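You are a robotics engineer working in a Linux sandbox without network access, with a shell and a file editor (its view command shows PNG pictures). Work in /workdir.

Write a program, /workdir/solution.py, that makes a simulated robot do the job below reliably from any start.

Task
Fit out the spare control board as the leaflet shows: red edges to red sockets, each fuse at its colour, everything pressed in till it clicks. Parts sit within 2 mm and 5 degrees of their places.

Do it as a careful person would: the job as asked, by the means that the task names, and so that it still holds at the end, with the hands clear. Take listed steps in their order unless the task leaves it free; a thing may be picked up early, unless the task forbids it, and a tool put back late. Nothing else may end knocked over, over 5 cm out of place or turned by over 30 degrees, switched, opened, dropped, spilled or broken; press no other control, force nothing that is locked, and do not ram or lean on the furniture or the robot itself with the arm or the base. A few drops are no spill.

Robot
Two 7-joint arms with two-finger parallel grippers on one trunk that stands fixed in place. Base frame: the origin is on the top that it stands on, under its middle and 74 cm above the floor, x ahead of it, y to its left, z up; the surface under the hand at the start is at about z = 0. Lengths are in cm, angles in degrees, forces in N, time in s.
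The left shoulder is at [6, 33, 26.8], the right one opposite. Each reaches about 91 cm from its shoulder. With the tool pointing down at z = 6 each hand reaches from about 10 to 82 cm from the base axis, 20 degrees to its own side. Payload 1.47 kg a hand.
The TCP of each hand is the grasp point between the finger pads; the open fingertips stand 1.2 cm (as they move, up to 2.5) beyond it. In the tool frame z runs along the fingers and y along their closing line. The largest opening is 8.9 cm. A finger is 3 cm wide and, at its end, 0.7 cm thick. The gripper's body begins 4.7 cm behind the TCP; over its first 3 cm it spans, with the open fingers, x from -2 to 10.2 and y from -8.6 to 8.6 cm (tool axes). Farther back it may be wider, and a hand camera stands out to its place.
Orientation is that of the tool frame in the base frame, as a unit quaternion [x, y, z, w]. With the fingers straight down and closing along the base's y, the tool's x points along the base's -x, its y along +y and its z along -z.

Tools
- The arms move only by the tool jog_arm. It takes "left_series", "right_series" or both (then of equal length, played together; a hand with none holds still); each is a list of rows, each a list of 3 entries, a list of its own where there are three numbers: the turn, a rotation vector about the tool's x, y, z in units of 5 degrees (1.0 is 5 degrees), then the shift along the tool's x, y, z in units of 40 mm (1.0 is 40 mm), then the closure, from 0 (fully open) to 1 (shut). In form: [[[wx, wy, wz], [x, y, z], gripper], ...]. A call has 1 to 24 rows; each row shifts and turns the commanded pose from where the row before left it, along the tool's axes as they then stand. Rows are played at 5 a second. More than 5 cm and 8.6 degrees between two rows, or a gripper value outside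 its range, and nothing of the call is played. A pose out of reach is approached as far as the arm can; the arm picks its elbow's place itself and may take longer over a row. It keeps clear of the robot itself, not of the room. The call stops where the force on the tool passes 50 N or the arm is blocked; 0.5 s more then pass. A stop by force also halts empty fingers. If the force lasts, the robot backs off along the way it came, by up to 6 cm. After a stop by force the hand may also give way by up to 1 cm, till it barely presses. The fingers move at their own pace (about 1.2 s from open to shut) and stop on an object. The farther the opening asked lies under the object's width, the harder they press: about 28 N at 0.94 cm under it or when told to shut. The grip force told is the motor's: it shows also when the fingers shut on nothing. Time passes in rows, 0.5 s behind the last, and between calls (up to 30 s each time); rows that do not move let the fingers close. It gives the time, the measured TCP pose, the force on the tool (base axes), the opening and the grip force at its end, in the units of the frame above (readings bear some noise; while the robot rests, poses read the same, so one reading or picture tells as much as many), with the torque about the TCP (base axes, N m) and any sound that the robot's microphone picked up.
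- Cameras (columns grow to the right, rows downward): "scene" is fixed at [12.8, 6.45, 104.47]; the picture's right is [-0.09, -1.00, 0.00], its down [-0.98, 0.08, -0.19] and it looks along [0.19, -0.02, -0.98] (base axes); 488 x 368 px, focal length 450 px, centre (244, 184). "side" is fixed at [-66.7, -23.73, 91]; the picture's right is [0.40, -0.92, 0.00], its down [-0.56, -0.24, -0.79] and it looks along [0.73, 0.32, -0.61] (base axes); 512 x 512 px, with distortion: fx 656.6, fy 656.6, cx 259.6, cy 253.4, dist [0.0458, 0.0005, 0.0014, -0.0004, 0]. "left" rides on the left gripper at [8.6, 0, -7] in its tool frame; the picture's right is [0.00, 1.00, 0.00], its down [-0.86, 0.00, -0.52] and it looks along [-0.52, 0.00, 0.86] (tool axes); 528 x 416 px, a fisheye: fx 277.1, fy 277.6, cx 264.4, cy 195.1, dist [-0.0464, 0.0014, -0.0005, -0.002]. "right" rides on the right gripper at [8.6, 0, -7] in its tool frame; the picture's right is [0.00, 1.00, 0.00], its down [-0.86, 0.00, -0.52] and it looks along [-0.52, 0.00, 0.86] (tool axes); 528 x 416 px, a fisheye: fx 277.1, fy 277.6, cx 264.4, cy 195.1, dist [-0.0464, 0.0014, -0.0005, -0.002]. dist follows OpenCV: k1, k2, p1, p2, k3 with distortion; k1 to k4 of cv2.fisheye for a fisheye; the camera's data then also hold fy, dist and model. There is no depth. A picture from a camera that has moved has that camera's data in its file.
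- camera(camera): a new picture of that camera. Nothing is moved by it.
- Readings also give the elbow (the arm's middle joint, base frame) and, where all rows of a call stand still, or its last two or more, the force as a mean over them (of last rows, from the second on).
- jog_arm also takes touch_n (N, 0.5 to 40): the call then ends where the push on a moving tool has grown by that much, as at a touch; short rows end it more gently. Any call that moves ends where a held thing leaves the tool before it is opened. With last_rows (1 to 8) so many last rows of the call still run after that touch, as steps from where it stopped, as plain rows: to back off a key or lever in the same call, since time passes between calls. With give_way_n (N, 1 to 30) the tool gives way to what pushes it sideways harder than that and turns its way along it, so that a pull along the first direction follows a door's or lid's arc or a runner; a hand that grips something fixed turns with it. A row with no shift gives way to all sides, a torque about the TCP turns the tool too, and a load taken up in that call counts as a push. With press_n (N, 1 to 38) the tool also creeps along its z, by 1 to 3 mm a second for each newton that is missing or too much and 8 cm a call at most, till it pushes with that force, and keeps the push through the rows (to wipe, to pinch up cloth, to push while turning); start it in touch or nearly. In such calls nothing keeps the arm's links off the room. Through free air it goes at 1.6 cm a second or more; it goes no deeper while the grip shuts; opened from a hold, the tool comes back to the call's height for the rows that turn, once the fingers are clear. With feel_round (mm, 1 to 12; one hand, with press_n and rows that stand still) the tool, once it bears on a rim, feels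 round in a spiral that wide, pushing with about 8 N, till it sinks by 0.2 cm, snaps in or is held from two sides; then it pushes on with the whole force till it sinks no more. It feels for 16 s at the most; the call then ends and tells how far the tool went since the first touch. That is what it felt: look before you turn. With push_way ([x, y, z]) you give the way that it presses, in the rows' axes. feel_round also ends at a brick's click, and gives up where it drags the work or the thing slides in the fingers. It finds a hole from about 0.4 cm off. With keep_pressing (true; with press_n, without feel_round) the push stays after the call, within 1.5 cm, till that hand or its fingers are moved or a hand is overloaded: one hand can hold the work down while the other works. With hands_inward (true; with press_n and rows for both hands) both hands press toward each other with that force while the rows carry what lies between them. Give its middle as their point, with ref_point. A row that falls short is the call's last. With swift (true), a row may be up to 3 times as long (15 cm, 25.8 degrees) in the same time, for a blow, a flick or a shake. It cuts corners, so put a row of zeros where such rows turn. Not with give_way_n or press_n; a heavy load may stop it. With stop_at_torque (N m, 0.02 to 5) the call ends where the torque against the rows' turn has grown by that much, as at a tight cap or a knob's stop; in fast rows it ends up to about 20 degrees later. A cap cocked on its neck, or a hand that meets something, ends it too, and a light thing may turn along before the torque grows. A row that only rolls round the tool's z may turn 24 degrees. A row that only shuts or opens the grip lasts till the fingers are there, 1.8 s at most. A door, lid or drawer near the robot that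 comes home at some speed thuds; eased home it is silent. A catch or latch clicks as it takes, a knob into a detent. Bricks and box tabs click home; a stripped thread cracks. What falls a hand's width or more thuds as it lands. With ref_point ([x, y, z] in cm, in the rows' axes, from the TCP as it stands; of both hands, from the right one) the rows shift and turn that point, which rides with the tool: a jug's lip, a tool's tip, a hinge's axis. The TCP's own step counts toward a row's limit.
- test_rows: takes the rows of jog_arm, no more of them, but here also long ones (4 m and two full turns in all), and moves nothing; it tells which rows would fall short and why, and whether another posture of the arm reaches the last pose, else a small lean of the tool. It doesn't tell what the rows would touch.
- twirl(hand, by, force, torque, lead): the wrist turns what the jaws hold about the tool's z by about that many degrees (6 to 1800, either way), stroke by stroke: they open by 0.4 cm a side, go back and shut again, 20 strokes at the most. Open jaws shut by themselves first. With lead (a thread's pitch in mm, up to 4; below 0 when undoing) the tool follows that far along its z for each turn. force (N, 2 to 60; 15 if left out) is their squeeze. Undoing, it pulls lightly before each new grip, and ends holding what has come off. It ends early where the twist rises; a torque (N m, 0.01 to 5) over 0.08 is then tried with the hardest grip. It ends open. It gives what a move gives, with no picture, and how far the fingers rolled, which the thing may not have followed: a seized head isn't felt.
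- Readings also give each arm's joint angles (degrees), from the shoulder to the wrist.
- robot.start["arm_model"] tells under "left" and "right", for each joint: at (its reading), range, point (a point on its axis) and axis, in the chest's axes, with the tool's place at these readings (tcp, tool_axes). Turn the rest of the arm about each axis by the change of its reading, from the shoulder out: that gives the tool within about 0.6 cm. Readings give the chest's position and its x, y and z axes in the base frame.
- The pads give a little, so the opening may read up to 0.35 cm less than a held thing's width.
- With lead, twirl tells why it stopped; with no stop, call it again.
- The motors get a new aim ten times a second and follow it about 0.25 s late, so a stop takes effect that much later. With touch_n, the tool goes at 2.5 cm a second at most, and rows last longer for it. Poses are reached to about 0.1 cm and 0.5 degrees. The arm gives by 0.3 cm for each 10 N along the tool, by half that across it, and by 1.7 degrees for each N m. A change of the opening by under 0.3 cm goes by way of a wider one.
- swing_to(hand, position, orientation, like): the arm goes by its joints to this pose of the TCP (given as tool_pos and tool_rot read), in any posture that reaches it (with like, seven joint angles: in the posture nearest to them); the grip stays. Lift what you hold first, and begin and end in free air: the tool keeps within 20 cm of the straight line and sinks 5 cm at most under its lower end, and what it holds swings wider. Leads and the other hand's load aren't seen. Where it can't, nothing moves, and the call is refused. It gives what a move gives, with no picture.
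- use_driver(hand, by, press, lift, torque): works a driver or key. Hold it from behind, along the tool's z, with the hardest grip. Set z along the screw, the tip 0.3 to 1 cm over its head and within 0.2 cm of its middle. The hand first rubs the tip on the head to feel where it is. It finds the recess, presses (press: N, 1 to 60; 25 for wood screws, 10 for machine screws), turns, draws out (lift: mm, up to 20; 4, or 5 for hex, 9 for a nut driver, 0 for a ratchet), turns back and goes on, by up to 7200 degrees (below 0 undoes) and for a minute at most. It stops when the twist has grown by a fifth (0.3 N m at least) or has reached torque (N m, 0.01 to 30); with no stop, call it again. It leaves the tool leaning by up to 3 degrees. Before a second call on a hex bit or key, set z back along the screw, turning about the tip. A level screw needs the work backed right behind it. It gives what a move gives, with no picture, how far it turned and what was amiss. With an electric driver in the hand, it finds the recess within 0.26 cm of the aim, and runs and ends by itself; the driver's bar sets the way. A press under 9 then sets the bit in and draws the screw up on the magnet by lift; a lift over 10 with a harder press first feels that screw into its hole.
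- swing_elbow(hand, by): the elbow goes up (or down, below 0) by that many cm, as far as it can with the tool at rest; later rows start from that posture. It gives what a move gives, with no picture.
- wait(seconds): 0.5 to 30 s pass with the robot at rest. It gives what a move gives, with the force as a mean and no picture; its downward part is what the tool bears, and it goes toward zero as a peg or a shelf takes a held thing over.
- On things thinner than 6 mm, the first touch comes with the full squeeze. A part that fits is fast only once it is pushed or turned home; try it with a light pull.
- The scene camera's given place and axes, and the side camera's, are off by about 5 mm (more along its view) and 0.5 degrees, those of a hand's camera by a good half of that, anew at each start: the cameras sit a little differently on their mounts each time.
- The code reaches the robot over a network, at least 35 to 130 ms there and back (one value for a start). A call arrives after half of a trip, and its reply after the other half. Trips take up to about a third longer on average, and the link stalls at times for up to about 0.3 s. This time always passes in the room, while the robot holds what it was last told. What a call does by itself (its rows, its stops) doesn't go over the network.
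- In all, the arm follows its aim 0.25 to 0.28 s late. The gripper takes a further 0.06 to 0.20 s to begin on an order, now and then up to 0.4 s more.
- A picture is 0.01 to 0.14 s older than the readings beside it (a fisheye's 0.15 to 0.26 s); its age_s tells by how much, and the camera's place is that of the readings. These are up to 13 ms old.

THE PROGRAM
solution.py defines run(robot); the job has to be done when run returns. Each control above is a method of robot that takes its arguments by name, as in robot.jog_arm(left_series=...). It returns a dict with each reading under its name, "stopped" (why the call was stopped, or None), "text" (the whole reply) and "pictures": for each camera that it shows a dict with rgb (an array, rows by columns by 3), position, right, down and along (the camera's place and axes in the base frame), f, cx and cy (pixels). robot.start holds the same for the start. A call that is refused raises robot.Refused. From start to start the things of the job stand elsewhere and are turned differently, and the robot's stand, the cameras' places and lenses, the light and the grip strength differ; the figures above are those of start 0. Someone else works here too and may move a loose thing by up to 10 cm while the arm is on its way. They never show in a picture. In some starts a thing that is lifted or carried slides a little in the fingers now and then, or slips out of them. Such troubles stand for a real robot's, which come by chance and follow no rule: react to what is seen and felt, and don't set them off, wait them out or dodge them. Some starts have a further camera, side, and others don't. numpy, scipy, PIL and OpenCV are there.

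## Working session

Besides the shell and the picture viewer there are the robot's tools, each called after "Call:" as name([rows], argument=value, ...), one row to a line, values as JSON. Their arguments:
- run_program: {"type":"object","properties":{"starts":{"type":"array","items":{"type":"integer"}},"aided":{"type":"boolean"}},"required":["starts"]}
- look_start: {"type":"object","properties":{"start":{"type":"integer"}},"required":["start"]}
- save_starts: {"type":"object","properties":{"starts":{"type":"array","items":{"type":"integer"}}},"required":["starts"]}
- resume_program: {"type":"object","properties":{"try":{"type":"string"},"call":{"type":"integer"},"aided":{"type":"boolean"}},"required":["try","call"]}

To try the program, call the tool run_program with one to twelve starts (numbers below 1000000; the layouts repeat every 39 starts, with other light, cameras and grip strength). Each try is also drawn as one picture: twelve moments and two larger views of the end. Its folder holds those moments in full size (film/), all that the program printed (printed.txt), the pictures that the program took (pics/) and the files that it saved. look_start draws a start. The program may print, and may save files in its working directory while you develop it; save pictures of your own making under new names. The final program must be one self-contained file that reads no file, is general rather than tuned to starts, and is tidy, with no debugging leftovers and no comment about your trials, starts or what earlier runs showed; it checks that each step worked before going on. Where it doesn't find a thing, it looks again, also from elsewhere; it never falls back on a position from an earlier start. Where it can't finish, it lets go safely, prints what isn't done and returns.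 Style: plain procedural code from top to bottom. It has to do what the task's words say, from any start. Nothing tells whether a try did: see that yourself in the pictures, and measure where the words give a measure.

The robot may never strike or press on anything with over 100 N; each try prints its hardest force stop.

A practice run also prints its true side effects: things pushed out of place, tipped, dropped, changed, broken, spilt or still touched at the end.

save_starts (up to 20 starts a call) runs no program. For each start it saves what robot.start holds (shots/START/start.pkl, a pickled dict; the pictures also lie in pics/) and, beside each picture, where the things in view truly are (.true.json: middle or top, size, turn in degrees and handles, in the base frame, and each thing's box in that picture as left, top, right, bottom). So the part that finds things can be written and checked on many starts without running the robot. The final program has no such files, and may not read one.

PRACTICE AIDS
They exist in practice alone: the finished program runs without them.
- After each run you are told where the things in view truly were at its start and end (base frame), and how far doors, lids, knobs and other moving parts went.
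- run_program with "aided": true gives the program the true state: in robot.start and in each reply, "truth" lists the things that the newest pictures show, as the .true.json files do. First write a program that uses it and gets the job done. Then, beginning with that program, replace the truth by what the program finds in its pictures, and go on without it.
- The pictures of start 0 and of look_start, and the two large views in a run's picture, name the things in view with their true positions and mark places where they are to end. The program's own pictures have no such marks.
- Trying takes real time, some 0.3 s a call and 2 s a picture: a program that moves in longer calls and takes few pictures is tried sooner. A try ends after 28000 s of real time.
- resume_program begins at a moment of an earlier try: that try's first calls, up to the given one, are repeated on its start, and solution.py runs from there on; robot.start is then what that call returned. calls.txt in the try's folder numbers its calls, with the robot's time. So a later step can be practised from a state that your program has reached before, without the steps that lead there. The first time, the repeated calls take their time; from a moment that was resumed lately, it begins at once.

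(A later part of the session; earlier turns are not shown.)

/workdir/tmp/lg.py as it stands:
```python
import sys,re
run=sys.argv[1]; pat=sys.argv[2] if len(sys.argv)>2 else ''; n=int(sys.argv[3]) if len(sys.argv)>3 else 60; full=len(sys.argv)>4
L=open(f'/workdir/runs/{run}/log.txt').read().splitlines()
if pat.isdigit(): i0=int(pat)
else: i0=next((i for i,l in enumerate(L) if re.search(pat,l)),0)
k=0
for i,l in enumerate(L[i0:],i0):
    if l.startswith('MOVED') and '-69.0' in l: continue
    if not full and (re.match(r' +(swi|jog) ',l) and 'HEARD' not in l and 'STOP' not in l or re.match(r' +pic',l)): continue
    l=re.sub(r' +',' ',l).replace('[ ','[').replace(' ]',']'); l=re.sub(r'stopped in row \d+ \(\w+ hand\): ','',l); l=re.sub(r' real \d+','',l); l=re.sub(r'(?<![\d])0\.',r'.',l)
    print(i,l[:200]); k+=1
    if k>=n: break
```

```bash
cd /workdir && cat src/parts.py src/finding.py
```

```text
# ---------------------------------------------------------------- finding and recognising the parts

KEY_COLOURS = {"axis driver": "blue", "extruder driver": "gold", "red fuse": "red", "blue fuse": "sky",
               "yellow fuse": "yellow", "terminal block": "green", "radio module": "red", "host module": "purple",
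               "fan bridge": "orange"}
HUES = sorted(set(KEY_COLOURS.values()))
CELL = 0.4
LEAFLET_PANEL = make_model([("paper", -21.3, 21.3, -0.3, 33, -0.6, 0.1)])


def radius_of(kind):
    return np.linalg.norm(np.subtract(*MODELS[kind]["bounds"])) / 2


def centre_of(part):
    return apply(part["pose"], middle_of(MODELS[part["kind"]]))


def scenery(without=()):
    """(model, pose) of the board, the holders and the parts that are known and not in a hand."""
    things = [thing for thing in state["holders"] + state["parts"] if not any(thing is other for other in without)]
    return [(MODELS["board"], state["board"])] + [(MODELS[thing["kind"]], thing["pose"]) for thing in things]


def study(view):
    """Marks in the view what neither the bench nor a known thing explains: in all, then by hue.

    Also notes which pixels can be judged, and how the view would look without the strange things.
    """
    height, width = view["usable"].shape
    albedo, depth = np.tile(np.float32(TABLE_COLOUR), (height, width, 1)), np.full((height, width), FAR)
    large = np.zeros((height, width), np.uint8)
    for model, T in scenery():
        window = window_round(view, apply(T, bounding_corners(model)), 12)
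        if window is not None:
            area = np.s_[window[1]:window[3], window[0]:window[2]]
            reach, number = cast(model, T, view, window, 1)[:2]
            nearer = reach < depth[area]
            large[area] |= nearer & (model is MODELS["fan bridge"] or model is MODELS["host module"])
            depth[area][nearer] = reach[nearer]
            albedo[area][nearer] = model["colours"][model["material"][number[nearer]]]
    on_thing = (depth < FAR)[..., None]
    vivid = 1.22 * tint_of(albedo) + on_thing * GREY_TINT
    dull = np.where(on_thing, GREY_TINT, 0.95 * BENCH_TINT)
    kernel = cv2.getStructuringElement(cv2.MORPH_ELLIPSE, (2 * int(2.5 + 25 / view["camera"][2, 3]) + 1,) * 2)
    excess = np.zeros((height, width), np.float32)
    for angle in np.arange(12) * np.pi / 6:
        way = np.float32([np.cos(angle), np.sin(angle)])
        excess = np.maximum(excess, view["tint"] @ way - cv2.dilate(np.maximum(vivid @ way, dull @ way), kernel))
    allowed = 0.12 + 0.15 * (np.linalg.norm(vivid - dull, axis=-1) > 0.3)
    strange = np.clip((excess - allowed) / 0.15, 0, 1).astype(np.float32)
    strange *= 1 - cv2.dilate(large, np.ones((3, 3), np.uint8))
    colour = view["tint"] - GREY_TINT
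    strength = np.linalg.norm(colour, axis=-1) + 1e-6
    layers = [strange]
    for hue in HUES:
        match = colour @ np.float32(unit(tint_of(np.array(COLOURS[hue])))) / strength
        layers.append(strange * np.clip((match - 0.88) / 0.07, 0, 1) * np.clip((strength - 0.3) / 0.3, 0, 1))
    panel = cast(LEAFLET_PANEL, state["leaflet"] @ PANEL, view, (0, 0, width, height), 0.5)[1] >= 0
    panel = cv2.resize(cv2.dilate(panel.astype(np.uint8), np.ones((3, 3), np.uint8)), (width, height))
    view["strange"], view["judged"] = np.dstack(layers), open_view(view) * (1 - panel)
    plain = (1 - strange) * view["judged"] + 1e-4
    light, dark = (cv2.blur(image.sum(2) * plain, (81, 81)) for image in (view["rgb"], albedo))
    shade = np.clip(view["rgb"].sum(2) / albedo.sum(2) * dark / light, 0.6, 1.15)
    view["ground"] = albedo * (light / dark * (shade + strange * (1 - shade)))[..., None]


def support_height(points):
    """Height of the bench, a holder's plate or the board under these points."""
    height = np.zeros(points.shape[:-1])
    plates = [(holder["pose"], (8.5, 5.5), PLATE_TOP) for holder in state["holders"]]
    for T, half, top in plates + [(state["board"], (10, 6.6), PLATE_TOP), (state["board"], (8.2, 5.2), PCB_TOP)]:
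        height[(np.abs(apply(inverse(T), points)[..., :2]) < half).all(-1)] = top
    return height


def clear_map():
    """Starts a new map of the bench, in the board's axes, of the things that are not yet recognised."""
    points = apply(state["board"], grid(np.arange(-56, 54, CELL), np.arange(-35, 39, CELL), [0.0])[:, :, 0])
    local = apply(inverse(state["leaflet"]), points)
    inside = ((np.abs(local[..., 0]) > 24) | (local[..., 1] < -10)) & (points[..., 0] > -6)
    for centre in [np.zeros(3)] + [state["arms"][hand]["points"][0] for hand in HANDS]:
        inside &= np.linalg.norm((points - centre)[..., :2], axis=-1) > 6.6
    points[..., 2] = support_height(points) + 0.7
    state["map"] = {"points": points, "inside": inside, "weight": np.zeros(inside.shape),
                    "layers": np.zeros(inside.shape + (1 + len(HUES),), np.float32)}


def update_map(views):
    chart = state["map"]
    total, weights = 0, 0
    for view in views:
        study(view)
        toward = view["camera"][:3, 3] - chart["points"]
        distance = np.linalg.norm(toward, axis=-1)
        steepness = toward[..., 2] / distance
        weight = sampled(view, view["judged"], chart["points"]) * steepness ** 3 * (30 / distance) ** 2
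        weight *= chart["inside"] * (steepness > 0.42)
        seen = np.dstack([sampled(view, layer, chart["points"]) for layer in cv2.split(view["strange"])])
        total, weights = total + seen * weight[..., None], weights + weight
    kept = np.where(weights > 0, 0.4 * np.minimum(chart["weight"], 1.0), chart["weight"])
    chart["layers"] = np.float32((total + chart["layers"] * kept[..., None]) / (weights + kept + 1e-9)[..., None])
    chart["weight"] = weights + kept


def map_peaks(layer, sigma, least):
    """Points (n, 3) and heights of the layer's peaks, after smoothing by sigma (cm); highest first."""
    smooth = blur(np.ascontiguousarray(layer), sigma / CELL)
    size = 2 * int(1 + 1.5 * sigma / CELL) + 1
    peaks = (smooth >= cv2.dilate(smooth, np.ones((size, size), np.uint8))) & (smooth > least)
    order = np.argsort(-smooth[peaks])
    return state["map"]["points"][peaks][order], smooth[peaks][order]


def hue_layer(layers, kind):
    return layers[..., 1 + HUES.index(KEY_COLOURS[kind])]


def strange_middle(views, kind, near):
    """The point near this one round which all the views show most of something of this kind."""
    size = radius_of(kind)
    step = size / 6
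    steps = np.arange(-12, 13) * step
    points = grid(near[0] + steps, near[1] + steps, np.arange(0, 5.5, step))
    flat, filled = points.reshape(len(steps), -1, 3), 1.0
    for view in views:
        unlike = np.clip(np.abs(view["rgb"] - view["ground"]).sum(2) / view["ground"].sum(2) * 4 - 0.5, 0, 1)
        image = 0.7 * np.maximum(view["strange"][..., 0], unlike) + 0.3 * hue_layer(view["strange"], kind)
        image = np.where(view["judged"] > 0, image, 0.3)
        filled = np.minimum(filled, sampled(view, image, flat))
    filled = gaussian_filter(filled.reshape(points.shape[:3]), 2.8, mode="constant")
    filled *= np.exp(-((points - near)[..., :2] ** 2).sum(-1) / (2 * (1.3 * size) ** 2))
    return points.reshape(-1, 3)[filled.argmax()]


def tilting(way, onto):
    """The shortest turn that takes one direction onto another."""
    axis = np.cross(way, onto)
    angle = np.degrees(np.arctan2(np.linalg.norm(axis), np.dot(way, onto)))
    return turn(axis if np.linalg.norm(axis) > 1e-6 else "y", angle)


def trial_turns():
    """Orientations that cover all the ways a part may lie, up to a half turn about its own upright."""
    ups = [(0, 0, 1), (0, 0, -1), (1, 0, 0), (0, 1, 0), (1, 0, 1),
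           (0, 1, 1), (1, 0, -1), (0, 1, -1), (1, 1, 0), (1, -1, 0)]
    return [turn("z", yaw) @ tilting(unit(up), UP) for up in ups for yaw in range(0, 360 if any(up[:2]) else 180, 36)]


def share_of(results):
    """How much of the contrast, where the model lies, the model explains."""
    return sum(r["gain"] for r in results) / (sum(r["contrast"] for r in results) + 1e-9)


def seen_tint(model, results, material):
    """Mean tint of the pixels where the model has this material, and how many they are."""
    if material not in model["names"] or not results:
        return np.zeros(2), 0
    *total, area = sum(r["tints"][model["names"].index(material)] for r in results)
    return np.array(total) / (area + 1e-9) - GREY_TINT, area


def hue_agreement(kind, results):
    """From 0 to 1, how well the part shows its key colour; near 0.5 where little of that is in view."""
    seen, area = seen_tint(MODELS[kind], results, KEY_COLOURS[kind])
    expected = tint_of(np.array(COLOURS[KEY_COLOURS[kind]]))
    along = seen @ unit(expected)
    agreement = (along - np.linalg.norm(seen - along * unit(expected))) / (0.25 * np.linalg.norm(expected))
    doubt = 0.1 * sum(r["tints"][:, 2].sum() for r in results) + 1
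    return (np.clip(agreement, 0, 1) * area + doubt / 2) / (area + doubt)


def redness(kind, results):
    """From 0 to 1, how red the part is where its red edge should be."""
    seen, area = seen_tint(MODELS[kind], results, "red")
    return (np.clip(seen @ RED_TINT, 0, 1) * area + 4) / (area + 10)


def total_cost(kind, T, patches, level):
    model = MODELS[kind]
    results = [compare(model, T, patch, level, False) for patch in patches]
    if not all(results):
        return np.inf
    corners = apply(T, model["centres"][:, None] + (2 * SIGNS - 1) * model["halves"][:, None])
    sunk = 2 * max(0, (support_height(corners) - corners[..., 2]).max() - 0.3)
    odd = 0.3 * (1 - hue_agreement(kind, results)) + 0.6 * (level in (MEDIUM, FINE)) * (1 - redness(kind, results))
    return sum(r["cost"] for r in results) * (1 + sunk + odd)


HALF_TURN = frame(turn("z", 180))


def recognise(views, near, kind):
    """The pose in which a part of this kind best fits the strange thing near this point."""
    model, middle, reach = MODELS[kind], strange_middle(views, kind, near), 0.9 * radius_of(kind)
    room = make_model([("black", *[-reach, reach] * 3)])
    patches = make_patches(views, room, frame(None, middle), 4, scenery())
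    for patch in patches:
        left, top, right, bottom = patch["window"]
        patch["ground"] = patch["view"]["ground"][top:bottom, left:right]
    first = COARSE if reach > 2.5 else ROUGH
    trials = [frame(rot, middle - rot @ middle_of(model)) for rot in trial_turns()]
    stages = (first, 0, 45), (first, 2, 16), (first, 5, 6), (ROUGH, 3, 3), (MEDIUM, 4, 3), (FINE, 4, 1)
    for level, rounds, keep in stages:
        if level == MEDIUM:
            trials += [T @ HALF_TURN for T in trials]
        trials = [refine(model, T, patches, [(level, rounds)])[0] for T in trials]
        costs = [total_cost(kind, T, patches, level) for T in trials]
        ranked, trials = [trials[i] for i in np.argsort(costs)], []
        trace("ranked", level, (ranked, np.sort(costs)))
        for T in ranked:
            if len(trials) < keep and all(apart(T, other)[1] > 10 for other in trials):
                trials.append(T)
    return trials[0]


def judge(kind, T, views, screens):
    """How well a part in this pose explains the views; lead tells how much redder its red edge is than the other."""
    model = MODELS[kind]
    patches = make_patches(views, model, T, 8, screens)
    medium, own, turned = ([r for r in (compare(model, pose, patch, level, False) for patch in patches) if r]
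                           for pose, level in ((T, MEDIUM), (T, FINE), (T @ HALF_TURN, FINE)))
    verdict = {"share": share_of(medium), "fine": share_of(own), "hue": hue_agreement(kind, own),
               "gain": sum(r["gain"] for r in medium), "lead": redness(kind, own) - redness(kind, turned)}
    alike = (verdict["share"] > 0.5 and verdict["fine"] > 0.2) or (verdict["fine"] > 0.45 and verdict["hue"] > 0.7)
    verdict["good"] = alike and verdict["lead"] > -0.1 and verdict["hue"] > 0.25
    return verdict
# ---------------------------------------------------------------- looking round

# For each manner of looking, what the tool's tilts cost.
TILT_COSTS = {"above": {-31: 0, -15: 0.7, 0: 2}, "close": {15: 0, 0: 0.4, 28: 0.8, -20: 1.2},
              "board": {0: 0, 15: 1, -15: 1}}


def sight_cost(cameras, target):
    """Low for camera places from which nothing known stands before the target."""
    ways = cameras - target
    lengths = np.linalg.norm(ways, axis=1)[:, None, None]
    points = target + ways[:, None] / lengths * (2.5 + (lengths - 2.5) * np.linspace(0, 1, 14)[:, None] ** 1.5)
    tall = np.minimum(box_distance(points, state["walls"]).min(1), ball_gap(points, np.zeros(14), stand_balls()))
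    return 8 * (tall < 0.3) + 1.5 * (box_distance(points, state["low boxes"]).min(1) < 0)


def view_of(target, distance, manner, earlier=(), hands=HANDS, spread=45):
    """A picture of the target, from a side that the earlier views have not had; None if no hand gets near."""
    off_axis = np.radians({"above": 31, "close": 22, "board": 15}[manner])
    azimuths = np.arange(0, 360, 30) + state["random"].uniform(0, 30)
    turns = [turn("z", azimuth) @ POINT_DOWN @ turn("y", -tilt) for tilt in TILT_COSTS[manner] for azimuth in azimuths]
    lens = state["camera_in_tool"]["left"][:3, 3]
    for reach in (distance, distance + 8, distance + 18):
        local = lens + reach * np.array([-np.sin(off_axis), 0, np.cos(off_axis)])
        poses = np.array([frame(rot, target - rot @ local) for rot in turns])
        cameras = poses[:, :3, :3] @ lens + poses[:, :3, 3]
        penalties = np.repeat(list(TILT_COSTS[manner].values()), len(azimuths)) + sight_cost(cameras, target)
        for view in earlier:
            alike = np.clip((cameras - target) @ unit(view["camera"][:3, 3] - target) / reach, -1, 1)
            penalties += np.maximum(0, spread - np.degrees(np.arccos(alike))) / 3
        options = []
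        for hand in sorted(hands, key=lambda hand: hand != state["active"]):
            if not options or options[0][0] > 4.5:
                found = find_postures(hand, poses, [[0, 0, 0.8, 2.6]], state["parking"][other_hand(hand)], 1.2, 7)
                for T, (postures, costs), penalty in zip(poses, found, penalties):
                    way = np.abs((postures - joints_of(hand)) * [1, 1, 1, 1, 0.7, 0.7, 0.4]).max(1) / 60
                    totals = 0.6 * costs + way + penalty + 1.0 * (hand != state["active"])
                    if len(totals) and penalty < 8:
                        options.append((totals.min(), hand, T, postures[np.argsort(totals)]))
                options.sort(key=lambda option: option[0])
        for _, hand, T, postures in options[:3]:
            take_up(hand)
            if state["closure"][hand] < 1:
                set_gap(hand, 0)
            if travel(hand, T, postures):
                return look(hand)
    return None


def note_room(views):
    """Finds the leaflet anew, and lists it with the walls round the bench and the room behind and over the mast."""
    board, leaflet = state["board"], find_leaflet(views)
    state["leaflet"] = leaflet
    state["walls"] = [(board @ frame(None, [0, 92, 0]), np.array([300, 50, 300])),
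                      (board @ frame(None, [-111, 0, 0]), np.array([50, 300, 300])),
                      (board @ frame(None, [95, 32, 13]), np.array([28, 12, 14])),
                      (frame(None, [-62, 0, 0]), np.array([50, 22, 300])),
                      (frame(None, [0, 0, 130]), np.array([300, 300, 50])),
                      (leaflet @ PANEL @ frame(None, [0, 16.2, -0.2]), np.array([21, 16.3, 0.5])),
                      (leaflet @ frame(None, [0, 5, 6.7]), np.array([21, 5, 6.6]))]


def first_look():
    """Finds the board and the leaflet, with the hands high and their cameras turned this way and that."""
    views = [make_view(name, picture) for name, picture in state["readings"]["pictures"].items()]
    for hand in HANDS:
        state["closure"][hand] = 1.0
    wrist = frame(None, [0, 0, -17])
    high = {hand: shifted(T, max(0, 30 - T[2, 3]) * UP) for hand, T in state["tool"].items()}
    for pitch, roll in ((35, 0), (10, 25), (10, -25), (-20, 0)):
        for hand in HANDS:
            jog(hand, high[hand] @ wrist @ frame(turn("x", roll) @ turn("y", pitch)) @ inverse(wrist), step=3)
            views.append(look(hand))
        state["board"] = find_board(views)
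        if state["board"] is not None:
            note_room(views)
            return views
    return None


def board_views(hand):
    """Close pictures of the board from three sides, each of which improves what is known of the camera's mount."""
    views = []
    for _ in range(3):
        view = view_of(apply(state["board"], [0, 0, 1.5]), 15, "board", views, [hand], 30)
        if view is not None:
            sight_board(view)
            calibrate()
            views.append(view)
    return views


def recalibrate(close, views):
    """Fits the board anew in its close views, now that the mounts are nearly known; the fingertips help."""
    for hand in HANDS:
        sight_fingertips(hand, views)
    for _ in range(3):
        state["sightings"] = {hand: [] for hand in HANDS}
        for view in close:
            sight_board(view)
        calibrate()
    trace("calibrated", state["fingertips"], state["mount"])


def survey(views, first_time=False):
    """Looks over the whole bench, finds the holders and maps what else lies there."""
    close = []
    for hand, places in zip(HANDS, ([(-27, -12), (-27, 10), (0, 10)], [(0, -14), (27, -12), (27, 10)])):
        if first_time:
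            close += board_views(hand)
        targets = [np.maximum(apply(state["board"], [x, y, 0]), [14, -np.inf, 0]) for x, y in places]
        views += filter(None, [view_of(target, 30, "above") for target in targets])
    views = [view for view in views if view["name"] in HANDS] + close
    if first_time:
        recalibrate(close, views)
        for view in views:
            view["camera"] = view["nominal"] @ state["mount"][view["name"]]
        note_room(views)
    state["holders"], state["tried"] = find_holders(views), []
    clear_map()
    update_map(views)
    note_obstacles()


def glance(at):
    """Maps the surroundings of a place anew."""
    update_map(list(filter(None, [view_of(at * [1, 1, 0], 30, "above")])))
    note_obstacles()


def settled(kind, T):
    """The pose levelled, where it is nearly so, and set on what it lies on."""
    model, rises = MODELS[kind], np.arange(-0.34, 0.35, 0.02)
    middle = apply(T, middle_of(model))
    rot = T[:3, :3] @ tilting(unit(T[2, :3] * (np.abs(T[2, :3]) > 0.075)), T[2, :3])
    levelled = frame(rot, middle - rot @ middle_of(model))
    ground = solids_near([BENCH] + scenery(state["parts"]), middle, radius_of(kind) + 4)
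    gaps = separation([shifted(levelled, rise * UP) for rise in rises], model, ground)
    lowest = (gaps.min(1, initial=9) > -0.015).argmax()
    sure = lowest > 0 and (gaps[lowest - 1].argmin() == 0 or abs(rises[lowest]) < 0.15)
    return shifted(levelled, sure * rises[lowest] * UP)


def refit(part, views, spread):
    """Fits a part that lies still to new views, and tells whether it is there."""
    kind, T, screens = part["kind"], part["pose"], scenery([part])
    for levels in ([(ROUGH, 3), (MEDIUM, 3)], [(FINE, 4)]):
        T = settled(kind, T)
        anchor = (T, 30 * firmness_of([spread, spread, 0.04], [2, 2, 40 * spread]))
        T = fit(MODELS[kind], T, views, levels, anchor, screens)[0]
    verdict = judge(kind, T, views, screens)
    trace("refit", part, (T, verdict))
    distance, angle = apart(T, part["pose"])
    likely = verdict["fine"] > 0.15 and verdict["hue"] > 0.75 and verdict["lead"] > 0.1
    likely |= verdict["fine"] > 0.5 and verdict["share"] > 0.65 and verdict["lead"] > -0.1
    there = verdict["good"] or (likely and distance < 0.15 and angle < 3)
    if there:
        part["pose"] = T
    return there


def loose_parts():
    return [part for part in state["parts"] if not part["seated"]]


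def forget(part):
    state["parts"] = [other for other in state["parts"] if other is not part]


def lose(part, at):
    """Notes that a part is not where it was thought to be, and where to look for it first."""
    forget(part)
    state["hints"].append((part["kind"], np.array(at)))
    state["tried"] = [place for place in state["tried"] if np.linalg.norm(place - at) > 15]


def still_wanted(kind):
    return COUNTS[kind] - sum(part["kind"] == kind and part["seated"] for part in state["parts"])


def is_new_part(kind, T, verdict):
    """Whether a part in this pose is clearly seen, and is none of the things already known."""
    middle = apply(T, middle_of(MODELS[kind]))
    known = any(np.linalg.norm(middle - centre_of(part)) < 1 for part in state["parts"])
    buried = len(solids_near(scenery(), middle, 0.01)[0])
    clear = verdict["good"] and verdict["fine"] > 0.35 and verdict["hue"] > 0.35
    return clear and verdict["gain"] > min(60 * radius_of(kind) ** 2, 250) and not known and not buried


def identify(views, near):
    """The part that best explains the strange thing near this point, or None."""
    steps = np.arange(-2, 2.1, 0.1)
    points = grid(near[0] + steps, near[1] + steps, near[2:])[:, :, 0]
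    areas = np.mean([[sampled(view, layer * view["judged"], points).sum() / 100 for layer in cv2.split(view["strange"])]
                     for view in views], 0)
    best, most = None, 0
    for kind in KEY_COLOURS:
        own, known = hue_layer(areas, kind), sum(part["kind"] == kind for part in state["parts"])
        wanted = still_wanted(kind) and (known < COUNTS[kind] or own > 0.3 * areas[0])
        coloured = own > 0.25 * min(1.0, 0.3 * areas[0]) + 0.4 * areas[1:].max()
        plain = (kind in DRIVERS or kind == "radio module") and areas[1:].max() < 0.35 * areas[0]
        if wanted and (coloured or plain) and areas[0] > 0.5 * min(radius_of(kind), 3) ** 2:
            T = recognise(views, near, kind)
            verdict = judge(kind, T, views, scenery())
            trace("identify", (kind, near, areas), (T, verdict))
            if is_new_part(kind, T, verdict) and verdict["gain"] > most:
                best, most = {"kind": kind, "pose": T, "seated": False}, verdict["gain"]
    return best


def close_views(at, size):
    """Pictures from two sides of a thing of this radius."""
    views = []
    for _ in range(2):
        views += filter(None, [view_of(at, 13 + 1.6 * size, "close", views)])
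    return views


def inspect(at, size):
    """Looks closely at a place, and brings what is known of the things there up to date."""
    state["tried"].append(at)
    views = close_views(at, size)
    if len(views) < 2:
        return
    for holder in state["holders"]:
        if np.abs(apply(inverse(holder["pose"]), at)[:2] / (11, 8)).max() < 1:
            T, share = fit_flat(MODELS[holder["kind"]], holder["pose"], views, scenery([holder]))
            holder["pose"] = T if share > 0.15 else holder["pose"]
    for part in loose_parts():
        if np.linalg.norm((centre_of(part) - at)[:2]) < 4 and not refit(part, views, 0.2):
            forget(part)
    update_map(views)
    done = []
    for _ in range(4):
        peaks = [peak for peak in map_peaks(state["map"]["layers"][..., 0], 0.5, 0.15)[0]
                 if np.linalg.norm((peak - at)[:2]) < 3.5 + size
                 and all(np.linalg.norm(peak - other) > 1.5 for other in done)]
        if not peaks:
            break
        peak = min(peaks, key=lambda peak: np.linalg.norm(peak - at))
        part = identify(views, peak)
        if part is None or np.linalg.norm(centre_of(part) - peak) < radius_of(part["kind"]):
            done.append(peak)
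        if part is not None:
            same = [other for other in loose_parts() if other["kind"] == part["kind"]]
            if len(same) >= still_wanted(part["kind"]):
                forget(same[0])
            state["parts"].append(part)
            refit(part, views, 0.1)
            update_map(views)
    for part in loose_parts():
        part["inspected"] = part.get("inspected") or np.linalg.norm((centre_of(part) - at)[:2]) < 1 + 1.2 * size
    note_obstacles()


def likeliest_place(kind):
    """Where on the map a part of this kind most likely lies, and how likely."""
    layers, sigma = state["map"]["layers"], 0.45 * radius_of(kind)
    own = hue_layer(layers, kind)
    layer = own + (0.6 * layers[..., 0] - 0.5 * layers[..., 1:].max(-1) if kind == "radio module"
                   else 0.1 * layers[..., 0])
    places, heights = map_peaks(layer, sigma, 0.02)
    for place in state["tried"]:
        heights = heights * np.where(np.linalg.norm((places - place)[:, :2], axis=1) < 2.5, 0.15, 1)
    return (places[heights.argmax()], heights.max()) if len(places) else (None, 0)


def least_seen_place():
    chart = state["map"]
    local = apply(inverse(state["board"]), chart["points"])
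    unseen = chart["inside"] * np.exp(-chart["weight"] / 0.15) * (np.abs(local[..., :2]) < (44, 26)).all(-1)
    unseen = blur(unseen, 3 / CELL) * state["random"].uniform(0.5, 1, unseen.shape)
    return chart["points"].reshape(-1, 3)[unseen.argmax()]


def check_board():
    """Inspects whatever unknown thing lies on the board."""
    for _ in range(3):
        peaks = [peak for peak in map_peaks(state["map"]["layers"][..., 0], 0.5, 0.4)[0]
                 if (np.abs(apply(inverse(state["board"]), peak)[:2]) < (10, 7)).all()
                 and all(np.linalg.norm((peak - place)[:2]) > 1.5 for place in state["tried"])]
        if peaks:
            inspect(peaks[0], 1.5)


def check_seat(kind, at):
    """Looks for a part lost at this place on its own socket, where its colours may not stand out from the board's."""
    seats = [state["board"] @ frame(None, place) for other, place, _ in STEPS if other == kind]
    seat, model = seats[-still_wanted(kind)], MODELS[kind]
    if sum(part["kind"] == kind for part in state["parts"]) == COUNTS[kind] or np.linalg.norm(seat[:2, 3] - at[:2]) > 5:
        return
    views, screens = close_views(seat[:3, 3] + UP, radius_of(kind)), scenery()
    if len(views) < 2:
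        return
    update_map(views)
    poses = [recognise(views, seat[:3, 3] + UP, kind)]
    for T in (seat, shifted(seat, 0.5 * UP)):
        anchor = (T, 30 * firmness_of(0.4, 15))
        poses.append(fit(model, T, views, [(ROUGH, 4), (MEDIUM, 4), (FINE, 4)], anchor, screens)[0])
    verdicts = [judge(kind, T, views, screens) for T in poses]
    for T, verdict in sorted(zip(poses, verdicts), key=lambda pair: -pair[1]["fine"] * pair[1]["gain"]):
        trace("identify", (kind, at, UP), (T, verdict))
        if is_new_part(kind, T, verdict) and verdict["share"] + verdict["fine"] > 1.42:
            state["parts"].append({"kind": kind, "pose": T, "seated": False, "inspected": True})
            return


def find_part(kind):
    """A loose part of this kind, seen from close by; None if it is nowhere to be found."""
    while state["hints"]:
        lost, at = state["hints"].pop()
        glance(at)
        check_board()
        check_seat(lost, at)
    for attempt in range(1, 30):
        known = [part for part in loose_parts() if part["kind"] == kind]
        part = min(known, key=lambda part: apart(part["pose"], state["board"])[0], default=None)
        place, likelihood = likeliest_place(kind)
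        if part is not None and part.get("inspected"):
            return part
        if part is not None:
            part["inspected"] = True
            inspect(centre_of(part), radius_of(kind))
        elif attempt % 10 == 0:
            survey([])
        elif place is None or (likelihood < 0.1 and attempt % 2):
            glance(least_seen_place())
        else:
            inspect(place, radius_of(kind))
    return None
```

```bash
cd /workdir && python tmp/lg.py 032_start5 640 75
```

```text
644  held change [. -.03 -.05 -.4 -1.49 -.16] slid .03 sh .67 fi .41 hue .63 lead .00 g 51 GOOD was [err 8,-5,-2 tilt 0/1] now [err 5,-8,4 tilt 2/1]
645  over seat: tool off [.02 -.11 2.9 .08 -.03 .17] board seen [-.01 -.01 .01 -.02 .03 .07]
648  held change [-.01 -.01 .12 .06 2.86 -.13] slid .03 sh .62 fi .28 hue .69 lead .00 g 45 GOOD was [err 7,-12,5 tilt 0/1] now [err 11,-13,-7 tilt 3/1]
649  over seat: tool off [.03 -.01 1.03 .06 .04 -.32] board seen [-.02 .03 .04 -.03 .04 .06]
653  at grasp tool off [.08 -.07 .77 -.17 -.16 .13]
654  jog r t 846.9 [5.78 -3.98 6.12] lean 5 gap .5 F [.4, .7, .1] STOP touch
655  pushed tool off [-.08 .05 .45 -.23 -.01 .13]
656  jog r t 854.3 [5.77 -4.01 5.6] lean 6 gap .5 F [.2, .2, .6] STOP it sank and bears again, or is held from two sides HEARD snap
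657  pushed tool off [-.09 .01 -.07 -.45 .08 .03]
661 SEATED? yellow fuse [6.15 -4. 2.65] up [-. -.04 1.] [err 6,-2,7 tilt 3/1] sh .78 fi .66 hue .95 lead .00 g 102 GOOD
662  off seat .05 -.00 2.8
663  sits [-.05 -. -.] 2.6
664 PLAN terminal block [3.26 -7.87 1.14] up [1. . -.] [err 1,-7,6 tilt 90/0] HAND right cost 4.00 grip 1,1 bite .47 tip [-.7 . -.13] lean 0 | left cost .70 grip 1,1 bite .56 tip [-.11 . 1.69] lean 0 meet
669  refit terminal block [3.35 -7.79 1.13] up [1. .01 .] [err 9,0,5 tilt 90/0] moved [-.04 -.13 -.02 -.22 -.02 1.78] sh .78 fi .45 hue .91 lead .00 g 103 GOOD
672  refit terminal block [3.35 -7.78 1.14] up [1. .01 .01] [err 9,2,6 tilt 90/0] moved [.01 -.01 .01 -.15 -.09 .32] sh .61 fi .22 hue .90 lead .00 g 79 GOOD
674  at grasp tool off [-.08 .05 .05 .27 .06 -.17]
680  held change [-.06 -. -.03 .04 .82 -.06] slid .00 sh .68 fi .45 hue .90 lead .00 g 295 GOOD was [err -4,-3,5 tilt 60/31] now [err -8,-1,9 tilt 61/31]
686  meeting terminal block [14.05 8.74 8.75] up [.87 .15 .47] [err -11,13,7 tilt 62/31] moved [.11 .03 -. -.42 1.1 -.41] sh .41 fi .24 hue .95 lead .00 g 88 bad
689  meeting terminal block [14.03 8.75 8.76] up [.87 .15 .47] [err -13,14,8 tilt 62/31] moved [.02 .01 . -. -.59 -.22] sh -.11 fi -.04 hue .95 lead .00 g -24 bad
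691  at grasp tool off [.12 -.04 -. -.11 -.08 -.19]
700  held change [-.11 .01 .31 .02 -.59 .25] slid .16 sh .69 fi .57 hue .95 lead .00 g 157 GOOD was [err 0,-2,24 tilt 0/91] now [err 10,-1,-7 tilt 1/91]
701  over seat: tool off [.13 -.04 2.8 -.2 -.69 -.01] board seen [.02 -.02 .01 -.04 -.03 -.08]
704  held change [-. -. -. .12 .05 -.03] slid .00 sh .49 fi .48 hue .95 lead .00 g 60 GOOD was [err 9,-1,-3 tilt 0/92] now [err 10,-1,-3 tilt 0/92]
705  over seat: tool off [-.01 -.05 1.36 -.13 -.36 .02] board seen [.01 -.03 -. -.03 -.04 -.09]
707  at grasp tool off [-.05 .01 .96 .23 .08 .02]
708  jog l t 912.7 [6.13 2.79 6.84] lean 1 gap 1.29 F [.9, -.7, .2] STOP touch
709  pushed tool off [-.05 .1 .87 -.1 .46 .02]
711  pushed tool off [.07 .12 .81 .62 .41 .02]
716  held change [-. -. -. .05 .09 -.07] slid .00 sh .47 fi .49 hue .95 lead .00 g 61 GOOD was [err 2,-7,-6 tilt 0/91] now [err 2,-7,-6 tilt 0/91]
717  over seat: tool off [.02 -.03 1.33 -.08 -.19 .11] board seen [.02 -.01 -.01 -.03 -.05 -.11]
719  at grasp tool off [. .01 1.02 -.17 -.08 .11]
720  jog l t 936.3 [6.31 2.72 6.83] lean 0 gap 1.29 F [-.5, 1.1, .4] STOP touch
721  pushed tool off [.02 .04 .87 -.17 -.08 .11]
723  pushed tool off [-.13 .09 .7 -.15 -.33 -.04]
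728  held change [-.02 -. -.01 .16 .16 -.16] slid .00 sh .58 fi .47 hue .95 lead .00 g 87 GOOD was [err 15,5,-17 tilt 0/93] now [err 17,5,-16 tilt 0/93]
729  over seat: tool off [.03 -.06 1.42 .08 .17 .19] board seen [-. -.02 .01 -.02 -.03 -.07]
731  at grasp tool off [-.03 .06 .93 .04 .32 .24]
732  jog l t 960.7 [5.96 2.74 6.69] lean 0 gap 1.33 F [.1, .3, .7] STOP touch
733  pushed tool off [-.02 .07 .72 -.24 -.06 -.17]
735  pushed tool off [-.07 .16 .64 -.62 .22 -.38]
737  pushed tool off [-.04 .23 .58 -.56 .07 -.38]
742  held change [-.02 .01 -.02 .14 .14 .11] slid .00 sh .54 fi .31 hue .95 lead .00 g 75 GOOD was [err 12,9,-20 tilt 0/91] now [err 14,10,-18 tilt 0/91]
743  over seat: tool off [.07 -.07 1.4 -.19 .08 .08] board seen [.01 -.02 .01 -.03 -.05 -.09]
745  at grasp tool off [-.02 .06 1.05 -.25 .14 .1]
746  jog l t 986.4 [6.05 2.8 6.63] lean 1 gap 1.33 F [.6, .1, 1.6] STOP touch
747  pushed tool off [-.05 . .69 -.02 -.21 -.01]
749  pushed tool off [-.04 .02 .65 .03 -.1 -1.09]
751  pushed tool off [-.02 .07 .57 -.38 -.18 -.11]
756  held change [-.01 .01 -.01 .13 -. .14] slid .00 sh .59 fi .40 hue .95 lead .00 g 72 GOOD was [err 11,9,-14 tilt 0/91] now [err 12,11,-14 tilt 0/91]
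757  over seat: tool off [.03 -.08 1.35 -.08 -.35 -.18] board seen [.02 -.02 -. -.03 -.04 -.09]
759  at grasp tool off [-.04 .05 .96 -.13 .42 -.15]
760  jog l t 1012.1 [6.07 2.56 6.61] lean 1 gap 1.35 F [-1.0, .2, 1.2] STOP touch
761  pushed tool off [-.01 .06 .68 .08 .34 -.25]
763  pushed tool off [.15 .01 .66 .63 .48 -1.38]
765  pushed tool off [.13 .05 .64 .23 .4 -.51]
773  held change [-.04 -. -.04 .01 .15 -.08] slid .00 sh .66 fi .51 hue .95 lead .00 g 154 GOOD was [err 15,-12,-15 tilt 0/91] now [err 16,-16,-11 tilt 0/91]
775  jog l t 1045.3 [.23 13.32 4.19] lean 1 gap 1.31 F [-.9, .3, -.3] STOP touch
782 PLAN terminal block [.4 13.1 .99] up [. . 1.] [err 17,-11,-19 tilt 0/90] FIT left cost .43 grip 1,1 bite .93 tip [.1 . 1.37] lean 5 -> 5 to [6.3 2.7 1.57]
788  refit terminal block [.28 13.12 1.09] up [. . 1.] [err 5,-9,-9 tilt 0/90] moved [.1 .07 .1 .12 -. .94] sh .92 fi .81 hue .95 lead .00 g 343 GOOD
791  refit terminal block [.32 13.13 1.11] up [. -. 1.] [err 9,-7,-7 tilt 0/90] moved [-.01 -.04 .02 .12 -.1 -.1] sh .92 fi .84 hue .95 lead .00 g 452 GOOD
793  at grasp tool off [-.08 .02 -.03 .31 .36 .36]
800  held change [.04 .01 .03 .07 .02 .11] slid .00 sh .63 fi .48 hue .95 lead .00 g 178 GOOD was [err 8,-7,-4 tilt 0/90] now [err 5,-6,-6 tilt 0/90]
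801  over seat: tool off [-.06 -.01 3.12 -.26 .26 -.22] board seen [.03 . . -.04 -.02 -.04]
804  held change [.03 . .03 .02 -.42 .08] slid .00 sh .61 fi .61 hue .95 lead .00 g 119 GOOD was [err 7,3,-2 tilt 0/90] now [err 3,3,-5 tilt 1/90]
805  over seat: tool off [-.05 -.02 1.33 .03 -.54 .21] board seen [.04 -.01 . -.04 -.02 -.07]
807  at grasp tool off [-.02 -. .95 -.12 .18 -.3]
808  jog l t 1080.7 [6.65 2.78 6.26] lean 6 gap 1.27 F [-.5, -.5, -.1] STOP touch
809  pushed tool off [. .07 .8 -.09 -.07 -.05]
811  pushed tool off [.09 .02 .78 .66 .34 -.96]
816  held change [. .01 . .06 -.04 .13] slid .00 sh .66 fi .64 hue .95 lead .00 g 127 GOOD was [err 2,-4,-3 tilt 0/90] now [err 2,-3,-3 tilt 0/90]
817  over seat: tool off [.01 .01 1.35 -.31 -.28 -.2] board seen [.02 -.01 . -.03 -.02 -.06]
819  at grasp tool off [. .04 .95 .13 .26 -.2]
820  jog l t 1104.4 [6.81 2.78 6.27] lean 6 gap 1.27 F [.5, .3, 1.9] STOP touch
821  pushed tool off [-. .09 .81 .08 .16 -.2]
823  pushed tool off [.14 .11 .79 .54 .19 -1.35]
```

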